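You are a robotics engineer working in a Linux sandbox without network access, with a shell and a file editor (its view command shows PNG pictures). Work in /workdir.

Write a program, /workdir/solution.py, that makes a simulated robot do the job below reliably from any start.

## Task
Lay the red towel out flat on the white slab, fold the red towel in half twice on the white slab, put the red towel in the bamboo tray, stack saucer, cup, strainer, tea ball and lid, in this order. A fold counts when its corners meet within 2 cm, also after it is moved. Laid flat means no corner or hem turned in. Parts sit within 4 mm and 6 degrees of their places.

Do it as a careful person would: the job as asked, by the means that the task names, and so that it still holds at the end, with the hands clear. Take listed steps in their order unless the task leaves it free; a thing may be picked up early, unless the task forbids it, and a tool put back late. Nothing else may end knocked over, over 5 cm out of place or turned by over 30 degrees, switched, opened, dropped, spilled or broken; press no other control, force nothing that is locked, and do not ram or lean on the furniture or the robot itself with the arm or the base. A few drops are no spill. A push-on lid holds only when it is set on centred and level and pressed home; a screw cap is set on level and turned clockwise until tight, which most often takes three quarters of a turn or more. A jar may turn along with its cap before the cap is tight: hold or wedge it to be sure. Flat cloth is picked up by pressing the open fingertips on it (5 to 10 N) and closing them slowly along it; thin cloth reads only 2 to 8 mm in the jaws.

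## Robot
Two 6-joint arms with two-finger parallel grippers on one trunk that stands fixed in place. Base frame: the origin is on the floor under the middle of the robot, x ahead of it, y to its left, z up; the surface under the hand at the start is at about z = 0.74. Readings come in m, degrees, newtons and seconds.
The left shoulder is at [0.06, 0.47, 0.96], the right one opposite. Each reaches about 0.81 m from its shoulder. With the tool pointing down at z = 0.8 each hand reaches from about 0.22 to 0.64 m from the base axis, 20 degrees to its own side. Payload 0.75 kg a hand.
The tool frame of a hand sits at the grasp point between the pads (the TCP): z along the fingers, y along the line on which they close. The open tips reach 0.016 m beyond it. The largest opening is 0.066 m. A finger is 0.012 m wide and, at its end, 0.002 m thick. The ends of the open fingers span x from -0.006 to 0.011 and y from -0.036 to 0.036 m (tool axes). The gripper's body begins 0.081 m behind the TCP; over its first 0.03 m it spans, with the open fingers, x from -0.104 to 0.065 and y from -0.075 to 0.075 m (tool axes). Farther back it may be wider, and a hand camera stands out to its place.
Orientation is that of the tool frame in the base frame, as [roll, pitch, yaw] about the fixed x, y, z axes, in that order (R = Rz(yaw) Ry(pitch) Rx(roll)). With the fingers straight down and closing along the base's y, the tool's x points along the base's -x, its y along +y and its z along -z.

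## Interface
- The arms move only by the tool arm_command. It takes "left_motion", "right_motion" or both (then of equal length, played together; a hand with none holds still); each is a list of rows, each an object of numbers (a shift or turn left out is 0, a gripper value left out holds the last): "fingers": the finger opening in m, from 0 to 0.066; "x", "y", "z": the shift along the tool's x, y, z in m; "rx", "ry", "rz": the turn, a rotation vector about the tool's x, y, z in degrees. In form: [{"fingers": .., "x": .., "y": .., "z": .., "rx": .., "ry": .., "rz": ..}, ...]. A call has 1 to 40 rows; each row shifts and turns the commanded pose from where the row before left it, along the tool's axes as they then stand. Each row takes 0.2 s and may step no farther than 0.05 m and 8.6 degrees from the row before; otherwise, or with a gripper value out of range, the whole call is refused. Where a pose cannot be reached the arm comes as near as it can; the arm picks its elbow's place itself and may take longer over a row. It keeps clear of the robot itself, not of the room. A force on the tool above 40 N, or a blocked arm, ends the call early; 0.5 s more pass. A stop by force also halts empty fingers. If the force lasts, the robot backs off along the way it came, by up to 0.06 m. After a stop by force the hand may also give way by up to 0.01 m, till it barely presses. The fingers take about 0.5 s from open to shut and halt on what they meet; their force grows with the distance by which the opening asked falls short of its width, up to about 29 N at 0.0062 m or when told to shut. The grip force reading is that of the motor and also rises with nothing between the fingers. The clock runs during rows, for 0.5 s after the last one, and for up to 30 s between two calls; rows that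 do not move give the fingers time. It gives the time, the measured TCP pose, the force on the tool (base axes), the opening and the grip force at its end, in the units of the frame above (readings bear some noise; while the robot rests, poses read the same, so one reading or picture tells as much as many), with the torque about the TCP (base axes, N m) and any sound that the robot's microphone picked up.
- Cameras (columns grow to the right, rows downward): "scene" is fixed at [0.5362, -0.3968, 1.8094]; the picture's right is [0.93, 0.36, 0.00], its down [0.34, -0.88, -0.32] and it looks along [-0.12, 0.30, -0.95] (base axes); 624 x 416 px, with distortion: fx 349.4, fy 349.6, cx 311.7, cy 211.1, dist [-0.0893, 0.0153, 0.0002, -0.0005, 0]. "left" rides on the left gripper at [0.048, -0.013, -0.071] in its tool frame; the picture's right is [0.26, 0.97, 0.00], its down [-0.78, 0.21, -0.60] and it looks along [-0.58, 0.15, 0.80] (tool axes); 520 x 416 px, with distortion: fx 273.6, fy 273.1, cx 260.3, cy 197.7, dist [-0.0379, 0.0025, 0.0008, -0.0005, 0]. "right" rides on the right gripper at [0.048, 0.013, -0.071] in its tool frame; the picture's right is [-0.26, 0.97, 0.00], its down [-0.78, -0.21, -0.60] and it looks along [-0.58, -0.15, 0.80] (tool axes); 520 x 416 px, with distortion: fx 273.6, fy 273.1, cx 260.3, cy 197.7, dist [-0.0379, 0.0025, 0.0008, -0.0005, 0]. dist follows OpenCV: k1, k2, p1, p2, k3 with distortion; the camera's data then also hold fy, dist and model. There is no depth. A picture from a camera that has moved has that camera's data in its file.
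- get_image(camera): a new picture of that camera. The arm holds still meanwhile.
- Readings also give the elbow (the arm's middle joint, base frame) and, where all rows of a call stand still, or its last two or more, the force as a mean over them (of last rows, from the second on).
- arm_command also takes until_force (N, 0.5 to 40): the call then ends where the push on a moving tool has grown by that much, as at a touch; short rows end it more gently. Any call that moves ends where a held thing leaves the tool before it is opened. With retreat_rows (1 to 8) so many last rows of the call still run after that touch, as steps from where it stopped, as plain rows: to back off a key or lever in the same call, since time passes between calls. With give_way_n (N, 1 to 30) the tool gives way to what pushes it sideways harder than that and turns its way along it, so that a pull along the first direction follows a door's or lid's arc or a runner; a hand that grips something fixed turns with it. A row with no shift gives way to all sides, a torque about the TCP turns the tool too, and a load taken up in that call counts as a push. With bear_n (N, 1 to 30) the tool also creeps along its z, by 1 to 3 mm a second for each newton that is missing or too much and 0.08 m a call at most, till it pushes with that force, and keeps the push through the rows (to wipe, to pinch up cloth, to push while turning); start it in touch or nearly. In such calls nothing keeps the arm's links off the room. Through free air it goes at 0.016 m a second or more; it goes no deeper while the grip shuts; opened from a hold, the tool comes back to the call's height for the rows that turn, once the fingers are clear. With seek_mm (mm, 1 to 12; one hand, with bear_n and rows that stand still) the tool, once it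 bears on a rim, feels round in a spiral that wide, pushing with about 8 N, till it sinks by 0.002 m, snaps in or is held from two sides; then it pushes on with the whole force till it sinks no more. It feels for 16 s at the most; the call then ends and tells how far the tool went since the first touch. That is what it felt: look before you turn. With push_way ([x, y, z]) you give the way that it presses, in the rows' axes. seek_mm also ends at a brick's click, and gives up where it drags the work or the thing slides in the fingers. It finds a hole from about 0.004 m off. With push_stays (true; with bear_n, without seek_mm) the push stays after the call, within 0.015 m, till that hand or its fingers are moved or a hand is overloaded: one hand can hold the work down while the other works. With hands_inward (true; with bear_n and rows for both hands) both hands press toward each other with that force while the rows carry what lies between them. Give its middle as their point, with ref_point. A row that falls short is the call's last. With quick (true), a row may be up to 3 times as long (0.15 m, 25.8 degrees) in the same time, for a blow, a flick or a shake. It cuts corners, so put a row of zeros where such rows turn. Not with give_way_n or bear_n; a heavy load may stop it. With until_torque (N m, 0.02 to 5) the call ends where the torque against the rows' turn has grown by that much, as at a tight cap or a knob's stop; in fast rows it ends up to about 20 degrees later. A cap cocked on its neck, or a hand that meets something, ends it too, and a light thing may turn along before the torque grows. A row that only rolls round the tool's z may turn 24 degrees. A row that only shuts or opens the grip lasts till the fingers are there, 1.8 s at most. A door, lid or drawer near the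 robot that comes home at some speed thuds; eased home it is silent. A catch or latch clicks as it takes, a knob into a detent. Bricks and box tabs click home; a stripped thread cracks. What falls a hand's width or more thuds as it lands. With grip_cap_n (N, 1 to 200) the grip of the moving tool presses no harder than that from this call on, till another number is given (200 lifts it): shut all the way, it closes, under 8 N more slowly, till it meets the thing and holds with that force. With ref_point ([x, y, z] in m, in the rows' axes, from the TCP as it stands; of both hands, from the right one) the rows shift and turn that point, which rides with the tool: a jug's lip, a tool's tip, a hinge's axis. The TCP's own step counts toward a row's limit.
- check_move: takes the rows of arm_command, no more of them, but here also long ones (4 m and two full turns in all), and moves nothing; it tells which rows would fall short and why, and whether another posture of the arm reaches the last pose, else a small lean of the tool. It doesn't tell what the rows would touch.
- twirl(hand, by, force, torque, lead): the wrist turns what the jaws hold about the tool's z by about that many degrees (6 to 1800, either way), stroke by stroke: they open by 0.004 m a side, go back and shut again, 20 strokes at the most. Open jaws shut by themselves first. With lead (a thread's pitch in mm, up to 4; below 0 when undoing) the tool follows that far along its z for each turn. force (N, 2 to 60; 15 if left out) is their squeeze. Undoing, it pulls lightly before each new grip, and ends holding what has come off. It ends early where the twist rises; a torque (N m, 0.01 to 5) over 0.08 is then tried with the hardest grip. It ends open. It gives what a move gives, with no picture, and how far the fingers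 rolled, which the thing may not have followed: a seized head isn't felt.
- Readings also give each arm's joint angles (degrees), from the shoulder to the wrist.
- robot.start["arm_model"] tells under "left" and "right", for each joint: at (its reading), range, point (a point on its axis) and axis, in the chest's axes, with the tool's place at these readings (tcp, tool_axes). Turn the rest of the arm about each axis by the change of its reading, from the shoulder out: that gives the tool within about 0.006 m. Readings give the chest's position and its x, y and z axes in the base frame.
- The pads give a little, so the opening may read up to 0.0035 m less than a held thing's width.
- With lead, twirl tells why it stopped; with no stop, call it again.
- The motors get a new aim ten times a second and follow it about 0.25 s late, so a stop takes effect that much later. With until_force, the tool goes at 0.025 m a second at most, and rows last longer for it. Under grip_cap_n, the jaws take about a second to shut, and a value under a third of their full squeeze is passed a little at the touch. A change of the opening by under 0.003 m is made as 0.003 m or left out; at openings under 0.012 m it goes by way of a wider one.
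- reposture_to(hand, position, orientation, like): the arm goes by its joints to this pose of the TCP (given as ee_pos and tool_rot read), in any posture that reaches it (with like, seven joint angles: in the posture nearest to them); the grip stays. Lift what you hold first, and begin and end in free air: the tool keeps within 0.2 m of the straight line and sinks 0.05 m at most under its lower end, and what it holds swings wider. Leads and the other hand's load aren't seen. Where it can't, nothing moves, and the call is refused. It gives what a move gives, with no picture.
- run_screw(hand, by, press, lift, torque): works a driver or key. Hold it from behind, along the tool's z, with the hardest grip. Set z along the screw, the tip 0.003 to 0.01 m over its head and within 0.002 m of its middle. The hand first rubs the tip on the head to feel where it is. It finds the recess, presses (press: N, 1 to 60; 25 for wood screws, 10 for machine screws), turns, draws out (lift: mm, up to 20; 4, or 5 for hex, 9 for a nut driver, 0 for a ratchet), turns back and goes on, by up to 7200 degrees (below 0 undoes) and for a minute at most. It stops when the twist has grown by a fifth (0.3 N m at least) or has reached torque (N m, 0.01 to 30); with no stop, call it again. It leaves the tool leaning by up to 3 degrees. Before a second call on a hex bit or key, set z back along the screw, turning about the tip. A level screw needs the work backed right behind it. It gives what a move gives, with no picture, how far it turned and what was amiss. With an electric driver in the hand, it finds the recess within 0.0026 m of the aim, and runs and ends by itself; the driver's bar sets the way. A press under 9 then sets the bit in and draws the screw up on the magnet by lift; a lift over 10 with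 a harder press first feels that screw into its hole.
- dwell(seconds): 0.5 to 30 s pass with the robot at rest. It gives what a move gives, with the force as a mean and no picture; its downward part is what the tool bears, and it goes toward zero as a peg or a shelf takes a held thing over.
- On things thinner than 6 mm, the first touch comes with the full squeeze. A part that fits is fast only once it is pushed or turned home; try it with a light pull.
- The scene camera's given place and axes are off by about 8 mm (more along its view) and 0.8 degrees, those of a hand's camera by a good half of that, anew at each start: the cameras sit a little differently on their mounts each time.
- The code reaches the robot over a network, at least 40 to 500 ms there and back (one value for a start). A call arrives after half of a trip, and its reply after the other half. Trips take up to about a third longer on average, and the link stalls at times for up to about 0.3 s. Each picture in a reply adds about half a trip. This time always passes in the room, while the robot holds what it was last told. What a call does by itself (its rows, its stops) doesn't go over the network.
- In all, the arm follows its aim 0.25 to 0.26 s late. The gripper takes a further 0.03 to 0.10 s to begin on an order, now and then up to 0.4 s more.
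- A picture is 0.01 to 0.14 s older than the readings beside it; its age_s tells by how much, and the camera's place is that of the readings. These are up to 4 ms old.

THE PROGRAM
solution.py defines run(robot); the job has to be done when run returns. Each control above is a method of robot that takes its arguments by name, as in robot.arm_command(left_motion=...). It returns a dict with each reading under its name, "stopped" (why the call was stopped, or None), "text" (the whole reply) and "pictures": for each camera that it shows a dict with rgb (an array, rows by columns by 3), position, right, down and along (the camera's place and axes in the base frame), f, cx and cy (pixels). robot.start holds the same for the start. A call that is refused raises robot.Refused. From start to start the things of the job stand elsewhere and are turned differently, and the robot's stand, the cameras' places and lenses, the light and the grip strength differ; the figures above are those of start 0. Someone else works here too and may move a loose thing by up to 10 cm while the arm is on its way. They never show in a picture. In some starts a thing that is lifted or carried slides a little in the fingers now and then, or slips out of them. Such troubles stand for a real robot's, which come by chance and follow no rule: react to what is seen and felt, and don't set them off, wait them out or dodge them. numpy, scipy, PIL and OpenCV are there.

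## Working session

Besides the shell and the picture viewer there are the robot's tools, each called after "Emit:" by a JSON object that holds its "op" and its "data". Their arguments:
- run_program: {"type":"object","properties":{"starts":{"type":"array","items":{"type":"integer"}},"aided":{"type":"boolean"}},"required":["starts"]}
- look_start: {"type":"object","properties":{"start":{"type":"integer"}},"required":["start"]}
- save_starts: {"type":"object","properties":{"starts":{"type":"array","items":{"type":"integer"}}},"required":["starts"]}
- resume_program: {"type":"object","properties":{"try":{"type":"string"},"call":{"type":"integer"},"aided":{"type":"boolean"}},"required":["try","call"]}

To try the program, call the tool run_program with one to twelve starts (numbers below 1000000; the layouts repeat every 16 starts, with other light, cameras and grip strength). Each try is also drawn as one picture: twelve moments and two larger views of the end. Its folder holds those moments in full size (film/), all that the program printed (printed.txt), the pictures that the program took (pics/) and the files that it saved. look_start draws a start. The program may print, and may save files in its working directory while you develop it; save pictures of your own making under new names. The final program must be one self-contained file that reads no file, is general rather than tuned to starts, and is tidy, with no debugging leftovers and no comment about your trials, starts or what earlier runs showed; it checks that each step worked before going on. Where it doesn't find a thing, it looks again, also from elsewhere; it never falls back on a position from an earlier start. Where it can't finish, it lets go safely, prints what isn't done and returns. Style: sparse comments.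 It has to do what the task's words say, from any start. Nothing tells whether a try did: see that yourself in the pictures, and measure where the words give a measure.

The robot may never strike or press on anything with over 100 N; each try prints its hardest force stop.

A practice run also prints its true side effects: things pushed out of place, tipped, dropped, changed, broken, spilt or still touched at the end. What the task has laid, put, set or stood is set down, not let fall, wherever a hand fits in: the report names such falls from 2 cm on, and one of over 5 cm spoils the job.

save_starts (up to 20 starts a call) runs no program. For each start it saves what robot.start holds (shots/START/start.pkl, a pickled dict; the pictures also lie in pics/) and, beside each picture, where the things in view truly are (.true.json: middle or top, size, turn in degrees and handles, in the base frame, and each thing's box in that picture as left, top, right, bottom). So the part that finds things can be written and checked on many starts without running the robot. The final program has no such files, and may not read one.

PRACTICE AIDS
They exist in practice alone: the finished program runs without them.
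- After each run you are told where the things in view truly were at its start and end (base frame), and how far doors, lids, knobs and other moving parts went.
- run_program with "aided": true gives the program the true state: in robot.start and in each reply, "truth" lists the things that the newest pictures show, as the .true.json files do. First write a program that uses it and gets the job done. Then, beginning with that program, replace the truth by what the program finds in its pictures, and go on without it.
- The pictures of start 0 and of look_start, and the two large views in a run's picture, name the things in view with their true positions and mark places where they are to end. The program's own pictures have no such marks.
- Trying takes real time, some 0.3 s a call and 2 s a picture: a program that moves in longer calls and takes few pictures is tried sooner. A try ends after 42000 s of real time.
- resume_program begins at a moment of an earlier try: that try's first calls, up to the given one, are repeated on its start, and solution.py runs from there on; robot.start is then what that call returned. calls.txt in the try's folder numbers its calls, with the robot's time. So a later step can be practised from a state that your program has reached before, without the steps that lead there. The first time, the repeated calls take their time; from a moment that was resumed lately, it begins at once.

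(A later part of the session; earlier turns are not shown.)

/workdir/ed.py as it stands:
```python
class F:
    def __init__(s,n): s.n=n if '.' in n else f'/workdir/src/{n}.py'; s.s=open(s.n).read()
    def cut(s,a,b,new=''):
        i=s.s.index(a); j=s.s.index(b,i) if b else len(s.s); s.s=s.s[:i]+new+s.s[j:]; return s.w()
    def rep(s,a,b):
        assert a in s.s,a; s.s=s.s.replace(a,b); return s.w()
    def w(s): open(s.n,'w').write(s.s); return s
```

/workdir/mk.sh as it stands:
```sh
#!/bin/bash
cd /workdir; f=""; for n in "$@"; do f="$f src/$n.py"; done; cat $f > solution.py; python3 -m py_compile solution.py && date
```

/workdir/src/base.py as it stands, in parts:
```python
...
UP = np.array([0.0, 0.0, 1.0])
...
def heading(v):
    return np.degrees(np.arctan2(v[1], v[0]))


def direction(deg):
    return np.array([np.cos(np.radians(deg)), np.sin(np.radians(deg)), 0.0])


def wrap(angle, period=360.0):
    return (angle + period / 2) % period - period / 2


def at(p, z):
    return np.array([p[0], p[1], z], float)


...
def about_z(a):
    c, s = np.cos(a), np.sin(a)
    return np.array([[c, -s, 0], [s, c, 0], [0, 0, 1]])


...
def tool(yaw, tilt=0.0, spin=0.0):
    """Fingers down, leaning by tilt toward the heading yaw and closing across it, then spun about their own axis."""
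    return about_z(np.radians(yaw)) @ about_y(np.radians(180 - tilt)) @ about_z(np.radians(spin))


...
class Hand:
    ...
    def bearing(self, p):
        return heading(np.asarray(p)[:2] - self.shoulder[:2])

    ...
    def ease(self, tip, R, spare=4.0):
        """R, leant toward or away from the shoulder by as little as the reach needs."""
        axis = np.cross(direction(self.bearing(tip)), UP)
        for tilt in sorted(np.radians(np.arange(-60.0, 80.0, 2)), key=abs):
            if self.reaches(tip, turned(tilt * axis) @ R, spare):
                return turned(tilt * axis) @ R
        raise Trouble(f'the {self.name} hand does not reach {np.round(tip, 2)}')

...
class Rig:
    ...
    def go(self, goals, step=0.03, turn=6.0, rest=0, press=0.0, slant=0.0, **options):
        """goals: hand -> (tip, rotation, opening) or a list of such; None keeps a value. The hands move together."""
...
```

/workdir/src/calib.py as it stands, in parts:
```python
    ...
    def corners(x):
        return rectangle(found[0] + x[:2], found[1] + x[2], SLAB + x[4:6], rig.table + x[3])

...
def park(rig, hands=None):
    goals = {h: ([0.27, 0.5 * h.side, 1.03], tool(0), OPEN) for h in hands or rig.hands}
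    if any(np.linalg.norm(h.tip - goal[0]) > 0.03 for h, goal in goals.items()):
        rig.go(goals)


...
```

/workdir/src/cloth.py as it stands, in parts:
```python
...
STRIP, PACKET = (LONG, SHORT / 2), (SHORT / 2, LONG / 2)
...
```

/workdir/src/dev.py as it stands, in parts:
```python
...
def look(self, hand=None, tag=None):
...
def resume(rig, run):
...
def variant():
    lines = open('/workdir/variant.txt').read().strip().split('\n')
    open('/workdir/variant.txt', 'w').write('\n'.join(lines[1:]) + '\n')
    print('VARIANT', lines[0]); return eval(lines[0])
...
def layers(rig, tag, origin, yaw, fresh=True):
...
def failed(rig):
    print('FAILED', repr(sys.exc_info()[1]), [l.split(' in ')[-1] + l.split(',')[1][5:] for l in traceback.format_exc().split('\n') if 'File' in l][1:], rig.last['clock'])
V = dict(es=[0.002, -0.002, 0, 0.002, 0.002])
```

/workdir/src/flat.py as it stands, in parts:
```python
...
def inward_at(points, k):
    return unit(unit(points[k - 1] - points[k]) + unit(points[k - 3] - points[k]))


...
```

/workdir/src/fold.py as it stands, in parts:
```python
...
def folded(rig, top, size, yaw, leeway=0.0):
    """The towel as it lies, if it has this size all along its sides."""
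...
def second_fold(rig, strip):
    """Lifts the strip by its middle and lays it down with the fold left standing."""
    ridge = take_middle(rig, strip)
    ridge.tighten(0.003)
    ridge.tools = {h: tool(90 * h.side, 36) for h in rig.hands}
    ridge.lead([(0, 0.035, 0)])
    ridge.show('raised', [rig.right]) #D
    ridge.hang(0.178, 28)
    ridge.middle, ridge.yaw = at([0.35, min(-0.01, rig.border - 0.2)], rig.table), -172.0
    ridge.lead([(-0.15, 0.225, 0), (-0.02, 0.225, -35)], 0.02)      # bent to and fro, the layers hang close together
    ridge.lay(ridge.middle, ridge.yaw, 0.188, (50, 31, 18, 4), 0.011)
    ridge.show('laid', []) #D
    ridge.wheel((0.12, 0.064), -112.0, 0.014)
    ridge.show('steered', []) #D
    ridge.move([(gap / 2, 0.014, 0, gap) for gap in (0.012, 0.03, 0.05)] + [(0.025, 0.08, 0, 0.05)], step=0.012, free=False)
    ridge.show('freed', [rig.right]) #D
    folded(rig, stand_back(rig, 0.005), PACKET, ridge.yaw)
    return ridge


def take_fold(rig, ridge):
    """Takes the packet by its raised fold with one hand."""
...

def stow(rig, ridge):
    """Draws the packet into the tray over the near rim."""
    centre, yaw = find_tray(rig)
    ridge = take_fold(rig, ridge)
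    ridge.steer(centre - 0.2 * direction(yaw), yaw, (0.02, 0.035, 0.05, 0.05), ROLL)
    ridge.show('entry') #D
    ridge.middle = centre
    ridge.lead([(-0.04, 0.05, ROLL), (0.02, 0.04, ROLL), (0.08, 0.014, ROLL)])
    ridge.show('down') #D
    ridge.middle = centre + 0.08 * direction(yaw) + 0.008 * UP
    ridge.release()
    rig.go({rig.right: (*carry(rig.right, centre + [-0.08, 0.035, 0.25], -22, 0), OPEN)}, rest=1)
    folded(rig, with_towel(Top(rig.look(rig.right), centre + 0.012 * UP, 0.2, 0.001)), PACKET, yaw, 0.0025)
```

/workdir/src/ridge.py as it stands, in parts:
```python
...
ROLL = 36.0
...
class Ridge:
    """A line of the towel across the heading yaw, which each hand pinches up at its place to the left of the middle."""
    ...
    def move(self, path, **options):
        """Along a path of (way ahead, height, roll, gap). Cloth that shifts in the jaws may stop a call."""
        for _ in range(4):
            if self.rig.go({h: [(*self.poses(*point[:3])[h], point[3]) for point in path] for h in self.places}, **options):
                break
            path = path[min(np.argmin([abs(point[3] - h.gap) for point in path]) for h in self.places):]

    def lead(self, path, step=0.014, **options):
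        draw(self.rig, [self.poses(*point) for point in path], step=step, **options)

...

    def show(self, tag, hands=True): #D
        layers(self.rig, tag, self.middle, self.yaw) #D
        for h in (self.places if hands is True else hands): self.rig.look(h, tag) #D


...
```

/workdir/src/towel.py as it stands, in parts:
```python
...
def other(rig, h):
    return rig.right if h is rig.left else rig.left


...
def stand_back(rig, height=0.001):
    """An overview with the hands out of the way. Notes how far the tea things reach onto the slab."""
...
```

```bash
cd /workdir; cut -c1-170 runs/18[56]*/mine.txt; cat raw.py
```

```text
VARIANT dict(paths=[[(0,0.025,48),(0,0.04,60),(-0.008,0.06,72),(-0.022,0.08,84),(-0.05,0.11,90),(-0.08,0.14,95)],[(-0.10,0.16,98)],[(-0.11,0.175,98)],[(-0.085,0.15,95),(-
before t=509 pairs 21 11 cross 8 11 all 22 [[-167, 62, 9], [-149, 67, 1], [-159, 63, 2], [-170, 64, 1]] hands [-552, -341, 282] [25, 1, 20] 0.066 0.0479
shut t=512 pairs 21 11 cross 8 11 all 22 [[-175, 62, 9], [-156, 66, 1], [-166, 62, 2], [-177, 63, 2]] hands [-552, -341, 282] [1, 5, 9] 0.066 0.0036
   grip 33.2
p0 t=516 pairs 15 11 cross 6 10 all 20 [[-168, 64, 4], [-154, 66, 1], [-163, 62, 1], [-174, 64, 1]] hands [-552, -341, 282] [-80, 2, 141] 0.066 0.0031
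p1 t=518 pairs 5 6 cross 13 9 all 14 [[-153, 65, 6], [-151, 66, 1], [-160, 63, 1], [-165, 65, 1]] hands [-552, -341, 282] [-99, 3, 160] 0.066 0.0031
p2 t=519 pairs 18 5 cross 22 11 all 22 [[-146, 68, 18], [-144, 62, 1], [-155, 63, 2], [-159, 64, 1]] hands [-552, -341, 282] [-109, 2, 175] 0.066 0.0031
p3 t=522 pairs 9 3 cross 17 8 all 17 [[-142, 67, 9], [-148, 65, 2], [-155, 62, 4], [-158, 62, 5]] hands [-552, -341, 282] [-11, 0, 81] 0.066 0.0031
p4 t=526 pairs 10 5 cross 19 8 all 19 [[-145, 64, 10], [-151, 62, 2], [-158, 58, 3], [-162, 57, 5]] hands [-552, -341, 282] [12, 2, 18] 0.066 0.0031
freed t=528 pairs 9 5 cross 18 8 all 18 [[-161, 63, 10], [-166, 62, 2], [-173, 58, 3], [-177, 57, 5]] hands [-567, -341, 282] [26, 2, 81] 0.066 0.0503
VARIANT dict(paths=[[(0,0.025,48),(0,0.04,60),(-0.008,0.06,72),(-0.022,0.08,80),(-0.05,0.11,80),(-0.08,0.14,80)],[(-0.11,0.175,80)],[(-0.115,0.187,80)],[(-0.07,0.16,90),(
before t=508 pairs 21 11 cross 8 11 all 22 [[-167, 62, 9], [-149, 67, 1], [-159, 63, 2], [-170, 64, 1]] hands [-552, -342, 283] [24, 2, 20] 0.066 0.0479
shut t=512 pairs 20 12 cross 8 10 all 21 [[-175, 63, 9], [-157, 67, 1], [-166, 62, 2], [-178, 62, 2]] hands [-552, -342, 283] [1, 4, 10] 0.066 0.0034
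   grip 32.8
p0 t=515 pairs 17 11 cross 4 10 all 20 [[-174, 62, 3], [-157, 66, 1], [-166, 62, 1], [-177, 64, 1]] hands [-552, -342, 283] [-80, 1, 142] 0.066 0.0031
p1 t=517 pairs 10 4 cross 15 8 all 15 [[-150, 66, 12], [-147, 63, 3], [-155, 62, 2], [-159, 64, 1]] hands [-552, -342, 283] [-109, -1, 175] 0.066 0.0031
p2 t=518 pairs 37 9 cross 27 15 all 37 [[-130, 67, 22], [-113, 40, 3], [-126, 48, 1], [-135, 51, 1]] hands [-552, -342, 283] [-114, 0, 187] 0.066 0.0031
p3 t=521 pairs 27 9 cross 31 13 all 31 [[-133, 73, 3], [-119, 49, 1], [-132, 51, 2], [-135, 42, 1]] hands [-552, -342, 283] [8, -1, 82] 0.066 0.0031
p4 t=525 pairs 22 9 cross 28 12 all 28 [[-131, 64, 8], [-120, 46, 2], [-131, 44, 6], [-136, 37, 1]] hands [-552, -342, 283] [33, 1, 16] 0.066 0.0027
freed t=528 pairs 22 10 cross 29 13 all 29 [[-166, 64, 8], [-155, 46, 2], [-167, 43, 6], [-171, 36, 1]] hands [-587, -342, 283] [26, 1, 81] 0.066 0.0503
import pickle,sys,os,cv2
from mont import mont
# raw.py run:tag,tag|i ... : raw pictures
ims=[];lab=[];W=int(os.environ.get('W',380))
for a in sys.argv[1:]:
    r,ks=a.split(':');D=pickle.load(open(f'runs/{r}/log.pkl','rb'))
    for k in ks.split(','):
        for i in ([int(k)] if k.lstrip('-').isdigit() else [i for i,d in enumerate(D['pics']) if d['tag']==k and d['cam']!='scene']):
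            d=D['pics'][i];im=d['pic']['rgb']
            if im.ndim<3: im=cv2.imdecode(im,1)
            im=im[...,::-1] if d['cam']=='scene' else im[::-1,::-1,::-1]
            ims.append(cv2.resize(im,(W,W*4//5),interpolation=cv2.INTER_AREA));lab.append('%s #%d %s'%(r[:3]+r[9:].join('s '),i,d['tag']))
mont(ims,'v/m.png',int(os.environ.get('C',4)),1,labels=lab)
```

```bash
cd /workdir; sed -n 60,160p src/towel.py; cat src/flat.py
```

```text
    park(rig)
    top = overview(rig, height)
    dark = (top.rgb[..., 0] < 0.6) & top.seen & ~top.shaped(top.cloth, cv2.MORPH_DILATE, 0.012)
    slab = cv2.fillConvexPoly(np.zeros(dark.shape, np.uint8), top.pixels(rectangle(rig.slab, rig.slab_yaw, SLAB, 0)).astype(np.int32), 1)
    patches, count = ndimage.label(top.shaped(dark & (slab > 0), cv2.MORPH_OPEN, 0.014))
    spans = [top.places(np.argwhere(patches == k + 1)[:, ::-1])[:, 1] - rig.slab[1] for k in range(count)]
    rig.border = rig.slab[1] + max(min([0.24] + [y.min() for y in spans if y.max() > 0.235]), 0.12)
    return top


def facing(h, p, distance=0.12):
    """A pose from which the open fingers point at p."""
    tools = [tool(h.bearing(p), tilt) for tilt in sorted(range(-40, 60, 2), key=abs)]
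    R = next((R for R in tools if h.reaches(p - distance * R[:, 2], R, 4)), None)
    if R is None:
        raise Slip
    return p - distance * R[:, 2], R, OPEN


def hover(rig, spots):
    """A close view of each hand's spot."""
    rig.go({h: facing(h, at(p, rig.table)) for h, p in spots.items()})
    return {h: Top(rig.look(h), at(p, rig.table + 0.001), 0.15, 0.001) for h, p in spots.items()}


def squeeze(rig, hands):
    """Jaws that meet soft cloth early stop with little force; shut anew, they press it flat."""
    for _ in range(2):
        weak = [h for h in hands if holds(h) and h.grip < 12]
        if weak:
            rig.go({h: (None, None, h.gap + 0.003) for h in weak}, free=False)
            rig.go({h: (None, None, 0) for h in weak}, rest=1, free=False)


def pinch(rig, poses, force=1.0):
    """Gathers the cloth with the fingertips on the table, and eases off to shut them."""
    rig.go({h: [(p + 0.05 * UP, R, OPEN), (p + 0.012 * UP, R)] for h, (p, R) in poses.items()})
    rig.settle(poses, 0.002)
    rig.go({h: (p - 0.002 * UP, R) for h, (p, R) in poses.items()}, step=0.005, free=False)
    down = {h: h.aim for h in poses}
    e1 = {h: h.tip - poses[h][0] for h in poses} #D
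    for _ in range(3):
        rows = int(max(h.gap for h in poses) / 0.009) + 1
        if rig.send({h: [(h.pushing(down[h], -force * UP), w) for w in [None, *np.linspace(h.gap, 0.014, rows + 1)[1:]]] for h in poses}, free=False):
            break
    for _ in range(3):
        if rig.send({h: [(down[h], 0)] * 2 for h in poses}, free=False):
            break
    g0 = {h: (h.gap, h.grip) for h in poses} #D
    squeeze(rig, poses)
    for h in poses: print('  pinch', h.name, poses[h][0][:2], 'tilt %.0f' % np.degrees(np.arccos(-poses[h][1][2, 2])), 'down', (e1[h] * 1000).round(1), 'shut', ((h.tip - poses[h][0]) * 1000).round(1), 'gap', h.gap, h.grip, g0[h], 't', rig.last['clock']) #D
    return all(holds(h) for h in poses)


def let_go(rig, hands):
    rig.go({h: [(None, None, max(h.gap, 0.012)), (None, None, max(h.gap, 0.024)), (h.tip + 0.05 * UP,),
                (*carry(h, at(h.tip, max(h.tip[2] + 0.05, rig.table + 0.12))), OPEN)] for h in hands}, step=0.02)


def put_down(rig):
    """Draws what the hands hold down onto the table and lets go."""
    holding = [h for h in rig.hands if holds(h)]
    for hands in [h for h in rig.hands if h not in holding], holding:
        if hands and hands is holding and hands[0].tip[2] > rig.table + 0.04:
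            middle = np.mean([h.tip for h in hands], 0)
            end = at([0.3 if middle[0] > 0.42 else 0.5, 0.06 * sum(h.side for h in hands) - 0.02], rig.table + 0.03)
            rig.go({h: (h.tip + end - middle,) for h in hands}, step=0.02, free=False)
        if hands:
            rig.fingers(hands, 0.03)
            rig.go({h: (at(h.tip, max(h.tip[2], rig.table + 0.14)),) for h in hands})
            park(rig, hands)


def slide(rig, start, goal, spots, stretch_by=0.0):
    """Moves the towel from start to goal (centre, heading) under fingertips pressed on each hand's spot (ahead, left)."""
    def poses(share, height):
        centre, yaw = (a + share * (b - a) for a, b in zip(start, goal))
        taut = 1 + stretch_by * share
        places = {h: at(centre + ahead * direction(yaw) + taut * left * direction(yaw + 90), rig.table + height) for h, (ahead, left) in spots.items()}
        return {h: (p, h.ease(p, tool(yaw - (start[1] + goal[1]) / 2 - 45 * h.side), 1), 0.03) for h, p in places.items()}

    for height in (0.08, 0.015):
        rig.go(poses(0, height))
    rig.go(poses(0, -0.004), step=0.006, free=False)
    rig.go({h: [poses(share, -0.004)[h] for share in (0.33, 0.67, 1)] for h in spots}, step=0.01, free=False)
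    rig.go(poses(1, 0.06), step=0.015)


def pull(rig, sheet, shift):
    """Draws the spread towel along the table by its leading side. Gives it as it lies then."""
    centre, spot = sheet.corners.mean(0), unit(at(shift, 0)) * [0.07, 0.15, 0]
    slide(rig, (centre, 0.0), (centre + shift + 0.008 * unit(shift), 0.0), {nearer_hand(rig, centre + spot + shift): spot[:2]})
    return Sheet(stand_back(rig))


def turn_strip(rig, strip, centre, yaw):
    """Slides the towel that is folded once there, and draws it smooth on the way. Gives it as it lies then."""
    out = 0.13 - np.clip(strip.waist[1] + 0.006, 0, 0.04) / 2
    slide(rig, (strip.middle, strip.yaw), (centre, yaw), {h: (0, out * h.side) for h in rig.hands}, 0.135 / out - 1)
    return Sheet(stand_back(rig, 0.004), STRIP, yaw)


# ---------------------------------------------------------------- laying the towel flat

DIAGONAL = float(np.hypot(LONG, SHORT))
BLUNT = np.array([113.0, 120, 120, 113])
SKEW = -0.004       # lengthens the packet's lowest layer, which always lands a little slack


def lane(rig):
    """Where the middle between the hands keeps clear of the tea things."""
    return min(rig.slab[1] - 0.02, rig.border - 0.25, 0.02)


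def near_hem(rig):
    return max(rig.slab[0] - 0.195, 0.275)


def end_of(rig, top, way):
    """The cloth's farthest point that way with room for a hand, and the way into the cloth from there."""
    cloth = top.points
    free = cloth[has_room(rig, cloth)]
    if not len(free):
        raise Slip
    point = free[np.argmax(free @ way)]
    return point, unit(cloth[np.linalg.norm(cloth - point, axis=1) < 0.045].mean(0) - point)


def straddling(rig, h, p, inward):
    """A pose with the fingertips level, on both sides of the line from p inward as nearly as the arm can."""
    p = at(p, rig.table)
    off = wrap(heading(inward) - h.bearing(p), 180)
    for share in np.linspace(1, 0, 10):
        yaw = h.bearing(p) + share * off
        tilt = h.tilt_for(p, yaw)
        if tilt is not None and abs(tilt) <= (20 if share else 46):
            return p, tool(yaw, tilt)
    raise Slip


def take_open_corner(rig, top):
    """Grips a corner that lies open to view. Gives the hand, or None."""
    def handy(c, h):
        return has_room(rig, c.point) and dist(c.point + BITE * c.inward, h.shoulder) < 0.69

    for guess in [c for c in find_corners(top) if handy(c, nearer_hand(rig, c.point))][:3]:
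        h = nearer_hand(rig, guess.point)
        park(rig, [other(rig, h)])
        for c in find_corners(hover(rig, {h: guess.point + BITE * guess.inward})[h]):
            if c.flaw < 1.2 and handy(c, h):
                if pinch(rig, {h: straddling(rig, h, c.point + (BITE + c.ear / 2) * c.inward, c.inward)}):
                    return h
                let_go(rig, [h])
                break


def take_end(rig, h, guess, way):
    """Grips the cloth at its farthest point that way."""
    for bite in (BITE, BITE + 0.01, BITE + 0.02):
        for _ in range(4):
            point, inward = end_of(rig, hover(rig, {h: guess})[h], way)
            guess, moved = point, dist(point, guess)
            if moved < 0.03:
                break
        print('   end', point[:2], from_corner(rig, point)) #D
        if pinch(rig, {h: straddling(rig, h, point + bite * inward, inward)}):
            return
        let_go(rig, [h])
    raise Slip


def take_near_end(rig, top):
    way = unit([-1.0, -0.2, 0])
    point = end_of(rig, top, way)[0]
    h = nearer_hand(rig, point)
    park(rig, [other(rig, h)])
    take_end(rig, h, point, way)
    return h


def take_top_layer(rig, top):
    """Grips the top layer near the packet's open corner. Gives the hand, or None."""
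    point, inward = end_of(rig, top, direction(30))
    spot = point + 0.056 * inward
    h, in_tray = nearer_hand(rig, spot), rig.slab[1] - spot[1] > 0.33
    return h if Ridge(rig, spot, h.bearing(spot) - 90, {h: 0.0}).peel(0.004 + 0.006 * in_tray) else None


def hang_length(rig, h):
    """How far the towel hangs down from this hand, as the other hand sees it."""
    watcher = other(rig, h)
    rig.go({watcher: carry(watcher, [0.36, 0.4 * watcher.side, rig.table + 0.24], 35, -100 * watcher.side)})
    view, drops = rig.look(watcher), np.arange(0.1, 0.5, 0.003)
    pixels = view.pixels(h.tip - drops[:, None, None] * UP + np.arange(-0.12, 0.12, 0.003)[:, None] * direction(0))
    red = (redness(sample(view.rgb.astype(np.float32), pixels) / view.white) > 0.25) & view.within(pixels)
    patches, count = ndimage.label(ndimage.binary_dilation(ndimage.binary_opening(red), iterations=3))
    return drops[(patches == 1 + np.bincount(patches.ravel())[1:].argmax()).any(1)].max() if count else 0.0


def trail(rig, h):
    """Lets the towel hang out from the hand, and draws its tail out on the table. Gives its length, the tail's likely place and its way."""
    near = np.array([nearest_x(rig) + 0.02, min(-0.14 * h.side, rig.border - 0.06), rig.table])
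    far = at([near[0] + 0.235, min(near[1] + 0.3 * h.side, rig.border - 0.08)], rig.table)
    draw(rig, [{h: carry(h, p, tilt)} for p, tilt in ((at(h.tip, max(h.tip[2], rig.table + 0.15)), 15),
                                                      (at((h.tip + near) / 2, rig.table + 0.47), 35), (near + 0.49 * UP, 45))])
    length = np.clip(hang_length(rig, h) + 0.02, 0.22, DIAGONAL - BITE)
    print('  hangs %.3f' % length, lowest(rig, h)) #D
    draw(rig, [{h: carry(h, near + share * (far - near) + (length - sunk) * UP, tilt)} for share, sunk, tilt in
               ((0, -0.02, 45), (0.32, 0.025, 40), (0.74, 0.1, 35), (1, 0.18, 30))], step=0.02)
    return length, near + np.interp(length, (0.22, 0.35), (0.55, 0.37)) * (far - near), unit(near - far)


def abreast(rig, x, height, width, tilt):
    return {h: carry(h, [x, lane(rig) + h.side * width / 2, rig.table + height], tilt, -50 * h.side) for h in rig.hands}


def stretch(rig, height, least, most, by_way_of=()):
    """Draws the towel taut between the hands. Gives their distance."""
    x = nearest_x(rig) + 0.275
    raised = {h: carry(h, at(h.tip, max(h.tip[2], rig.table + 0.14)), 10) for h in rig.hands}
    draw(rig, [raised] + [abreast(rig, x - back, height + rise, least, tilt) for back, rise, tilt in (*by_way_of, (0, 0, 35))], step=0.025)
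    for width in np.arange(least + 0.02, most + 0.001, 0.02):
        draw(rig, [abreast(rig, x, height, width, 35)], step=0.006, free=False)
        if width - dist(rig.left.tip, rig.right.tip) > 0.014:
            break
    print('  taut %.3f' % dist(rig.left.tip, rig.right.tip), held_corners(rig)) #D
    return dist(rig.left.tip, rig.right.tip)


def swing_down(rig, x, height, width):
    """Swings the towel that hangs from this height onto the table so that it trails, and draws it toward the robot up to x."""
    draw(rig, [abreast(rig, x + 0.24, height + rise, width, 35) for rise in (0.015, 0)], rest=4)
    draw(rig, [abreast(rig, x + ahead, height - drop, width, tilt) for ahead, drop, tilt in
               ((0.31, -0.003, 35), (0.375, -0.006, 35), (0.26, 0.055, 30), (0.165, 0.145, 20), (0.115, 0.2, 15))], step=0.15, turn=20, quick=True)
    draw(rig, [abreast(rig, x + ahead, low, width + 0.004, tilt) for ahead, low, tilt in ((0.05, 0.04, 10), (0, 0.013, 3))], step=0.018)


def take_diagonal(rig, h):
    """Hung up by any point, the towel has a corner lowest. The hands take that in turn till they hold a diagonal, and lay it down."""
    for turn in range(6):
        length, tail, way = trail(rig, h)
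        if length < 0.32:
            put_down_at = carry(h, at(h.tip, rig.table + 0.03))
            draw(rig, [{h: put_down_at}])
            let_go(rig, [h])
            tail = end_of(rig, stand_back(rig), way)[0]
            h = nearer_hand(rig, tail - [0, 0.08 * h.side, 0])
            take_end(rig, h, tail, way)
            continue
        take_end(rig, other(rig, h), tail, way)
        width = stretch(rig, 0.27, 0.34 if length > 0.4 else 0.26, 0.44, ((0.19, -0.06, 20), (0.25, 0.03, 25)))
        draw(rig, [abreast(rig, nearest_x(rig) + ahead, height, width - 0.01, tilt) for ahead, height, tilt in
                   ((0.315, 0.23, 35), (0.235, 0.16, 30), (0.075, 0.05, 10), (0.015, 0.015, 0))], step=0.02)
        if width > DIAGONAL - 0.06 - 0.012 * turn:
            return
        let_go(rig, [h])
        park(rig, [h])
        h = other(rig, h)
    raise Slip


def peak_way(h):
    return unit([1.0, 0.6 * h.side, 0])


def take_long_edge(rig):
    """Laid down by its diagonal the towel has two peaks. The stripes tell the upper one, which the hand on its side takes."""
    top = overview(rig)
    middle = at((rig.left.tip + rig.right.tip) / 2, top.origin[2])
    peaks = {h: end_of(rig, top, peak_way(h))[0] for h in rig.hands}
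    hems = {h: peaks[h] - other(rig, h).tip for h in rig.hands}
    cloth = top.points[top.points[:, 0] > middle[0] + 0.035]
    left, right = (h.side * np.cross(hems[h], cloth - peaks[h])[:, 2] > 0 for h in rig.hands)
    if min(np.sum(left & ~right), np.sum(right & ~left)) * top.step ** 2 > 0.0048:
        overlap, stripes = cloth[left & right], [top.grain(cloth[flap])[0] for flap in (left & ~right, right & ~left)]
    else:
        overlap, stripes = middle + np.mgrid[0.05:0.125:0.002, -0.045:0.045:0.002, 0:1].reshape(3, -1).T, [*map(heading, hems.values())]
    h = rig.hands[np.argmin(np.abs(wrap(top.grain(overlap)[0] - np.array(stripes), 90)))]
    let_go(rig, [h])
    take_end(rig, h, peaks[h], peak_way(h))


def lay_out(rig):
    swing_down(rig, near_hem(rig) + 0.025, 0.297, stretch(rig, 0.33, 0.28, 0.38) - 0.011)
    let_go(rig, rig.hands)


def sweep(rig, h, origin, yaw, pin, path, gap):
    """One hand holds the towel down at pin while this one's fingertips graze it along the same threads.

    Places are (way from origin toward yaw, way to this hand's side, height)."""
    holder = other(rig, h)

    def pose(hand, place, lift=0.0):
        p = at(origin + place[0] * direction(yaw) + place[1] * direction(yaw + 90 * h.side), rig.table + place[2] + lift)
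        p[:2] = max(p[0], 0.272), min(p[1], rig.border - 0.035)
        if hand is holder:
            return p, hand.lean(p, 0.3 * hand.bearing(p) - 63 * hand.side, 30), gap if pin[0] == 0 else 0.036
        along_hem = path[0][0] == path[1][0]
        R = tool(yaw - 90 * h.side, np.interp(place[1], (0.04, 0.19), (25, -10))) if along_hem else tool(yaw + 25 * h.side)
        return p, h.ease(p, R, 2), gap

    rig.go({holder: pose(holder, pin, 0.08), h: pose(h, path[0], 0.08)})
    rig.go({holder: pose(holder, pin), h: pose(h, path[0], 0.012)}, step=0.014, free=False)
    rig.go({holder: pose(holder, pin)}, rest=1, press=9)
    rig.go({h: [pose(h, place) for place in path]}, step=0.012, free=False)
    print('  swept', h.name, len(path), ((holder.tip - pose(holder, pin)[0]) * 1000).round(1), ((h.tip - h.goal[0]) * 1000).round(1)) #D
    rig.go({holder: pose(holder, pin, 0.08), h: pose(h, path[-1], 0.08)})


def sweep_out(rig, sheet, k, height):
    """Sweeps along the long hem over corner k, out over the left (4) or right side (5), or out over the near hem (6)."""
    print('  HEM', k) #D
    if k < 4:
        side = 3 if k in (0, 3) else 1
        (middle, way), inside, end = sheet.lines[side], 0.026 * (2 - side), LONG / 2 + max(sheet.lack[side], 0) / 2 + 0.01
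        if side == 1:
            middle, way = sheet.lines[3][0] - sheet.depth * direction(heading(sheet.lines[3][1]) - 90), sheet.lines[3][1]
        sweep(rig, rig.hands[k // 2], middle, heading(way) - 90, (inside, -0.13, 0), [(inside, 0.02 * side, height), (inside, end, height)], 0.036)
    elif k < 6:
        sweep(rig, rig.hands[k - 4], sheet.middle, sheet.yaw, (0, -0.12, 0), [(0, 0.06, height), (0, LONG / 2 + sheet.waist[1] / 2, height)], OPEN)
    else:
        (middle, way), start = sheet.lines[3], min(2 * (SHORT - sheet.depth) + 0.028, 0.09)
        sweep(rig, other(rig, nearer_hand(rig, middle)), middle, heading(way) - 90, (-0.026, -0.012, 0), [(start - SHORT, 0, height), (0.005 - SHORT, 0, height)], 0.06)


def inward_at(points, k):
    return unit(unit(points[k - 1] - points[k]) + unit(points[k - 3] - points[k]))


def close_corners(rig, guesses, pairs=((0, 3), (1, 2))):
    """Where the corners lie as seen from close by, and their angles: a curled or tucked one is blunt."""
    points, angles = guesses.copy(), np.full(4, 180.0)
    for pair in pairs:
        tops = hover(rig, {h: guesses[k] + 0.015 * inward_at(guesses, k) for h, k in zip(rig.hands, pair)})
        for h, k in zip(rig.hands, pair):
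            for line in sorted(tops[h].outlines(), key=len)[-1:]:
                end = int(np.argmin(line @ inward_at(guesses, k) + (np.linalg.norm(line - guesses[k], axis=1) > 0.045)))
                meeting = Corner(tops[h], line, end).point
                points[k] = meeting if dist(meeting, line[end]) < 0.02 else line[end]
                angles[k] = ndimage.minimum_filter1d(angles_of(line, 24), 11, mode='wrap')[end]
    t = truth(rig, reply=rig.seen); c = t and mine(rig, t['own_corners']) #D
    print('   angles', angles.round().tolist(), t and [((d - p) * 1000).round().astype(int).tolist() for p in points for d in [min(c, key=lambda d: dist(d, p))]]) #D
    return points, angles


def iron(rig, points, pair):
    """Strokes two corners flat with the outer fingertips, and bends them back against their curl."""
    def poses(*path):
        goals = {}
        for h, k in zip(rig.hands, pair):
            inward = inward_at(points, k)
            R = h.ease(points[k], tool(heading(inward) + 90 * h.side))
            goals[h] = [(at(points[k] + (inside + gap / 2) * inward, rig.table + height), R, gap) for inside, height, gap in path]
        return goals

    rig.go(poses((0.04, 0.06, 0.05), (0.04, 0.012, 0.05)))
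    rig.settle(rig.hands)
    rig.go(poses((0.024, 0.006, 0.05), (0.012, 0.003, 0.05), (0.005, 0.001, 0.05)), step=0.006, free=False)
    print('   iron', [((h.tip - h.goal[0]) * 1000).round(1) for h in rig.hands]) #D
    rig.go(poses((0.005, 0, 0.05), (0.005, 0, 0.05), (0.015, 0, 0.04)), press=2.5)
    rig.go(poses((0.015, 0.05, 0.04)), step=0.015)


def unskew(rig, points, skew):
    """Draws the towel out along its shorter diagonal, which is 2 * skew short of the one from the far left corner."""
    ends = dict(zip(rig.hands, (1, 3) if skew > 0 else (0, 2)))

    def poses(out, height):
        spots = {h: points[k] + 0.032 * inward_at(points, k) + out * unit(points[k] - points[k - 2]) for h, k in ends.items()}
        return {h: (*carry(h, at(p, rig.table + height)), 0.012) for h, p in spots.items()}

    for height, step in ((0.06, 0.03), (0.012, 0.03), (0, 0.005)):
        rig.go(poses(0, height), step=step, free=height > 0)
    rig.go(poses(0, 0), rest=1, press=3)
    before = dist(rig.left.tip, rig.right.tip)
    for out in abs(skew) / 2 + np.arange(0.001, 0.012, 0.0012):
        rig.go(poses(out, 0), step=0.002, rest=1, press=3)
        if dist(rig.left.tip, rig.right.tip) - before > abs(skew) + 0.002:
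            break
    print('   drawn %.1f of %.1f' % ((dist(rig.left.tip, rig.right.tip) - before) * 1000, out * 2000)); rig.look(None, 'drawn'); skew_now(rig, 'held', None) #D
    rig.go({h: (h.tip + 0.06 * UP,) for h in rig.hands}, step=0.015)


def square_up(rig, sheet):
    """Slides the towel to where both hands can work on it. Gives it as it lies then."""
    middle, yaw, _ = edge_between(*sheet.corners[[0, 3]])
    goal = at([near_hem(rig) + SHORT, lane(rig)], middle[2])
    if abs(yaw) > 11:
        slide(rig, (middle, yaw), (goal, 0.0), {h: (-0.11, 0.13 * h.side) for h in rig.hands}, 0.04)
        return Sheet(stand_back(rig))
    return pull(rig, sheet, goal - middle) if dist(middle, goal) > 0.035 else sheet


def onto_slab(rig, sheet):
    if abs(sheet.yaw) > 11 or abs(sheet.middle[0] - near_hem(rig) - SHORT / 2) > 0.035:
        sheet = square_up(rig, sheet)
    for _ in range(2):
        spots = (sheet.corners - rig.slab) @ about_z(rig.slab_yaw)
        room = at(np.array(SLAB) / 2 - 0.004, 1)
        shift = np.maximum(-room - spots.min(0), 0) + np.minimum(room - spots.max(0), 0)
        shift[1] = min(shift[1], rig.border - 0.015 - sheet.corners[:, 1].max())
        if np.linalg.norm(shift) > 0.007:
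            sheet = pull(rig, sheet, shift)
    return sheet


def lies_open(points, angles):
    short = np.tile([SHORT, LONG], 2) - np.linalg.norm(points - np.roll(points, -1, 0), axis=1)
    print('   short', (short * 1000).round()) #D
    return np.all(angles <= BLUNT) and short.max() < 0.013


def touch_up(rig, sheet):
    """Irons the corners of a towel that lies nearly flat, and draws it square. Gives the corners and their angles."""
    points, angles = close_corners(rig, sheet.corners)
    for sharp in (0, 107, 109):
        if np.all(angles <= BLUNT + [0, 18, 18, 0]) and angles[1:3].max() > sharp:
            iron(rig, points, (1, 2))
            points, angles = close_corners(rig, points, ((1, 2), (0, 3)))
    if lies_open(points, angles):
        iron(rig, points, (0, 3))
        for pulls_left in (2, 1, 0):
            points, angles = close_corners(rig, points)
            skew = (dist(points[0], points[2]) - dist(points[1], points[3])) / 2 - SKEW
            skew_now(rig, 'shear', skew + SKEW) #D
            if abs(skew) < 0.003 or not pulls_left:
                break
            unskew(rig, points, skew)
    return points, angles


def smooth(rig):
    """Sweeps out the worst corner or side, ever closer to the table, for as long as that helps. Gives the flat towel's corners, or None."""
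    before, vain, patience, last = np.full(7, np.inf), np.zeros(7, int), [1, 2, 2, 1, 1, 1, 2], None
    for steps_left in range(9, -1, -1):
        sheet = Sheet(stand_back(rig))
        if sheet.share < (0.58 if last is None else 0.68) or abs(sheet.lack[3]) > 0.1:
            break
        sheet = onto_slab(rig, sheet) if sheet.share > 0.955 else square_up(rig, sheet)
        flaws = np.maximum(sheet.lack, 0) + 0.5 * sheet.dents
        faults = np.r_[flaws + np.roll(flaws, 1) + 0.001 * np.maximum(sheet.angles - 105, 0), [2 * sheet.waist[1]] * 2, 8 * (SHORT - 0.006 - sheet.depth)]
        if sheet.share > 0.955 and sheet.lack.max() < 0.025 and sheet.dents.max() < 0.022 and max(sheet.waist) < 0.013:
            points, angles = touch_up(rig, sheet)
            if lies_open(points, angles):
                overview(rig) #D
                return points
            if any(angles[k] > BLUNT[k] and vain[k] + (k == last) >= patience[k] for k in range(4)):
                break
            faults[:4] += 0.06 * (angles > BLUNT)
        if last is not None:
            vain[last] += faults[last] > 0.8 * before[last]
        worth = faults * [0.7, 1, 1, 0.7, 1, 1, 1] * (vain < patience) * 0.7 ** vain
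        last, before = int(worth.argmax()), faults
        if worth[last] < 0.45 * faults.max() or vain.sum() > 3 or not steps_left:
            break
        sweep_out(rig, sheet, last, 0.0008 if vain[last] else 0.002)


def turn_over(rig, sheet, folded=False):
    """Lays the towel out anew by its far hem. Folds and pleats fall out, and what was tucked under comes to lie on top."""
    points = close_corners(rig, sheet.corners, [(0, 3)])[0]
    ridge = across(rig, *(points[k] + 0.034 * unit(points[j] - points[k]) for k, j in ((0, 1), (3, 2))))
    print('TURN') #D
    if folded:
        ridge.tighten(-0.015)
        if not ridge.peel(0.002):
            raise Slip
    else:
        ridge.take()
    ridge.lead([(0, 0.04, 0), (-0.03, 0.15, 20), (-0.06, 0.25, 40)], 0.022)
    ridge.lay([0.348, lane(rig)], 180.0, 0.23, (52, 31, 20, ROLL))
    ridge.release()


def strip_in(top):
    """The towel, if it lies folded once."""
    box = box_of(top)
    side = max(box[1] - box[0], box[2] - box[1], key=np.linalg.norm)
    strip = Sheet(top, STRIP, wrap(heading(side) + 115, 180) - 25)
    return strip if 0.85 < strip.share < 1.2 and np.abs(strip.lack).max() < 0.045 else None


def flatten(rig, folded):
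    top = stand_back(rig)
    strip = folded and strip_in(top)
    if strip:
        if abs(strip.yaw) > 15:
            strip = turn_strip(rig, strip, at([near_hem(rig) + 0.15, lane(rig)], rig.table), 0.0)
        turn_over(rig, strip, True)
    elif Sheet(top).share < 0.9 or not folded:
        take_diagonal(rig, folded and take_top_layer(rig, top) or take_open_corner(rig, top) or take_near_end(rig, top))
        take_long_edge(rig)
        lay_out(rig)
    for turns_left in range(3, -1, -1):
        corners = smooth(rig)
        if corners is not None:
            return corners
        sheet = Sheet(stand_back(rig))
        if sheet.share < 0.66 or abs(sheet.lack[3]) > 0.07 or not turns_left:
            raise Slip
        turn_over(rig, square_up(rig, sheet))
```

```bash
cd /workdir; python3 - <<'E'
from ed import F
F('fold').rep('''    ridge.move([(gap / 2, 0.014, 0, gap) for gap in (0.012, 0.03, 0.05)] + [(0.025, 0.08, 0, 0.05)], step=0.012, free=False)
    ridge.show('freed', [rig.right]) #D
''','''    ridge.leave_standing()
    ridge.show('freed', [rig.right]) #D
''')
F('ridge').rep('''    def show(self''','''    def leave_standing(self):
        self.move([(gap / 2, 0.014, 0, gap) for gap in (0.012, 0.03, 0.05)] + [(0.025, 0.08, 0, 0.05)], step=0.012, free=False)

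    def show(self''')
F('fold').rep('''def stow(rig, ridge):''','''def even_out(rig, ridge):
    """Laying shifts the layers against each other. Lifted in level jaws till only their ends rest, they slide back."""
    ridge = take_fold(rig, ridge)
    ridge.lead([(0, 0.025, 48), (0, 0.04, 60), (-0.008, 0.06, 72), (-0.022, 0.08, 84), (-0.048, 0.11, 90), (-0.076, 0.14, 92), (-0.094, 0.159, 92)], rest=2, free=False)
    ridge.show('lifted', []) #D
    ridge.middle = ridge.middle + 0.012 * direction(ridge.yaw)
    ridge.lead([(-0.055, 0.11, 90), (-0.025, 0.08, 84), (-0.005, 0.04, 60), (0.005, 0.014, ROLL), (0, 0.014, 0)], free=False)
    ridge.leave_standing()
    ridge.show('evened', []) #D
    return ridge


def pat(rig, packet, floor):
    """Presses down the pile of corners."""
    h, inward = rig.right, inward_at(packet.corners, 1)
    spot = at(packet.corners[1] + V.get('pin', 0.02) * inward, rig.table + floor)
    R = h.ease(spot, tool(h.bearing(spot) + wrap(heading(inward) + 90 - h.bearing(spot), 180)))
    rig.go({h: [(spot + height * UP, R, V.get('pgap', 0.02)) for height in (0.08, 0.03)]})
    rig.go({h: (spot,)}, step=0.006, free=False)
    rig.go({h: (spot,)}, rest=2, press=V.get('N', 5))
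    layers(rig, 'pressed', packet.corners[1], packet.yaw); rig.look(h, 'pressed') #D
    rig.go({h: (spot + 0.06 * UP, R)}, step=0.012)
    layers(rig, 'patted', packet.corners[1], packet.yaw); rig.look(h, 'patted') #D


def stow(rig, ridge):''')
E
cat > src/e65.py <<'E'

def job(rig):
    V.update(variant())
    resume(rig, '181')
    arm = np.array([0.12, -0.064, 0]); c = at([0.35, min(-0.01, rig.border - 0.2)], rig.table) - about_z(np.radians(-172)) @ arm
    ridge = Ridge(rig, c + about_z(np.radians(-112)) @ arm, -112.0, {})
    park(rig)
    rig.leeway = 0.02
    ridge = even_out(rig, ridge)
    pat(rig, folded(rig, stand_back(rig, 0.005), PACKET, ridge.yaw), 0.004)
    if V.get('stow'):
        try:
            pat(rig, stow(rig, ridge), 0.01)
        except Slip: failed(rig)
E
sed -i 's/^    folded(rig, with_towel(Top(rig.look(rig.right)/    return folded(rig, with_towel(Top(rig.look(rig.right)/' src/fold.py
echo "dict(stow=1)" > variant.txt
./mk.sh base cam calib cloth dev towel ridge flat tray fold parts tea e65
```

```text
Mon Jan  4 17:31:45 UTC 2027
```

Emit:
{"op": "resume_program", "data": {"try": "181_start123", "call": 286, "aided": true}}

```text
start 123: the program ran to its end; ended at 579 s after 58 calls; force stops 0; side effects: towel tray was pushed out of place; picture: runs/187_start123/film.png
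truly, at the start (base frame, m): red towel middle [0.598, 0.093, 0.761], its own corners [[0.636, 0.204, 0.742], [0.543, 0.086, 0.741], [0.574, -0.04, 0.741], [0.655, 0.157, 0.741]], 24% lying open; white slab top [0.498, 0.03, 0.74], turned -90.0 degrees; towel tray top [0.462, -0.335, 0.746], turned -120.0 degrees; green saucer middle [0.381, 0.341, 0.757], turned -93.0 degrees; green tea cup middle [0.542, 0.432, 0.783], turned -154.0 degrees; tea strainer middle [0.497, 0.316, 0.771], turned -93.0 degrees; pressed tea ball middle [0.584, 0.312, 0.762], turned -94.0 degrees; green cup lid middle [0.676, 0.446, 0.756], turned -137.0 degrees; tea board middle [0.474, 0.365, 0.747], turned -93.0 degrees; bamboo tray middle [0.462, -0.335, 0.751], turned -120.0 degrees
truly, at the end (base frame, m): red towel middle [0.391, -0.495, 0.749], its own corners [[0.458, -0.407, 0.756], [0.462, -0.411, 0.748], [0.461, -0.407, 0.749], [0.46, -0.403, 0.75]], 26% lying open; white slab top [0.498, 0.03, 0.74], turned -90.0 degrees; towel tray top [0.403, -0.512, 0.746], turned 177.0 degrees; green saucer middle [0.381, 0.341, 0.757], turned -93.0 degrees; green tea cup middle [0.542, 0.432, 0.783], turned -154.0 degrees; tea strainer middle [0.497, 0.316, 0.771], turned -93.0 degrees; pressed tea ball middle [0.584, 0.312, 0.762], turned -94.0 degrees; green cup lid middle [0.676, 0.446, 0.756], turned -137.0 degrees; bamboo tray middle [0.403, -0.512, 0.751], turned 177.0 degrees; tea board middle [0.474, 0.365, 0.747], turned -93.0 degrees
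```

```bash
cd /workdir; cut -c1-190 runs/187*/mine.txt; W=400 python3 raw.py 187_start123:pressed,patted,stow,down
```

```text
VARIANT dict(stow=1)
before t=508 pairs 21 11 cross 8 11 all 22 [[-167, 62, 9], [-149, 67, 1], [-159, 63, 2], [-170, 64, 1]] hands [-552, -342, 283] [25, 1, 20] 0.066 0.0479
shut t=511 pairs 21 11 cross 8 11 all 22 [[-175, 63, 9], [-156, 67, 1], [-166, 63, 2], [-178, 64, 2]] hands [-552, -342, 283] [0, 4, 10] 0.066 0.0036
   grip 32.8
lifted t=516 pairs 10 4 cross 6 11 all 15 [[-162, 63, 5], [-153, 66, 2], [-163, 63, 1], [-167, 65, 1]] hands [-552, -342, 283] [-95, 0, 160] 0.066 0.0032
evened t=524 pairs 17 4 cross 8 11 all 17 [[-176, 56, 11], [-165, 63, 1], [-175, 59, 2], [-178, 60, 4]] hands [-564, -342, 283] [25, 3, 81] 0.066 0.0496
  [job #6 t=527] [[489, -8, 11], [491, -21, 1], [491, -10, 2], [493, -7, 4]] open 0.27 top 0.76
   sheet 1.096 yaw -113 [110. 119. 102. 112.] [-0.  2. -2. -1.] [7. 3. 5. 5.] [-5. -7.] 201
CHECK True [[7, 8, 4, 6, 6, 5, 8], [9, 7, 7, 9, 8, 9, 7]]
FOLD t=527 pairs 17 4 cross 8 11 all 17 [[-94, 64, 11], [-83, 71, 1], [-93, 67, 2], [-97, 68, 4]]
pressed t=535 pairs 14 5 cross 5 10 all 14 [[0, 0, 6], [11, 8, 1], [2, 3, 3], [-3, 4, 4]] hands [-382, -399, 288] [15, -15, 5] 0.066 0.0192
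patted t=537 pairs 15 4 cross 7 11 all 15 [[2, 1, 9], [13, 7, 1], [3, 3, 2], [0, 4, 3]] hands [-382, -399, 288] [14, -14, 62] 0.066 0.0197
   tray [ 0.4006 -0.5078  0.7602] -93.0 0.87
   tray [ 0.3978 -0.5116  0.7602] -94.5 0.85
before t=550 pairs 15 4 cross 7 11 all 15 [[-170, 57, 9], [-159, 63, 1], [-169, 59, 2], [-172, 60, 3]] hands [-559, -338, 288] [24, 2, 22] 0.066 0.0479
shut t=553 pairs 16 5 cross 7 11 all 16 [[-174, 57, 9], [-162, 64, 1], [-172, 59, 2], [-177, 60, 3]] hands [-559, -338, 288] [0, 2, 10] 0.066 0.0048
   grip 7.9
entry t=559 pairs 15 5 cross 7 11 all 15 [[-170, 47, 9], [-159, 54, 1], [-169, 49, 2], [-173, 50, 4]] hands [-800, -207, 288] [-2, 1, 53] 0.066 0.0037
down t=564 pairs 10 3 cross 7 5 all 10 [[-112, 50, 16], [-108, 55, 8], [-113, 53, 10], [-116, 53, 11]] hands [-1000, -207, 288] [72, -1, 14] 0.066 0.0043
   sheet 1.035 yaw -94 [102. 102.  83. 108.] [-4. -3. 14.  0.] [4. 8. 4. 2.] [ 2. -5.] 202
CHECK True [[8, 8, 7, 4, -3, -9, -13], [7, 6, 6, 6, 6, 7, 5]]
FOLD t=570 pairs 10 4 cross 7 5 all 10 [[-100, 67, 16], [-95, 71, 8], [-100, 70, 10], [-104, 70, 11]]
pressed t=576 pairs 7 3 cross 4 5 all 8 [[1, 0, 9], [6, 4, 6], [1, 3, 7], [-2, 2, 8]] hands [-890, -254, 288] [13, -12, 10] 0.066 0.0197
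patted t=578 pairs 10 4 cross 7 4 all 10 [[1, -1, 16], [5, 3, 8], [1, 2, 9], [-3, 0, 10]] hands [-890, -254, 288] [13, -13, 70] 0.066 0.0196
```

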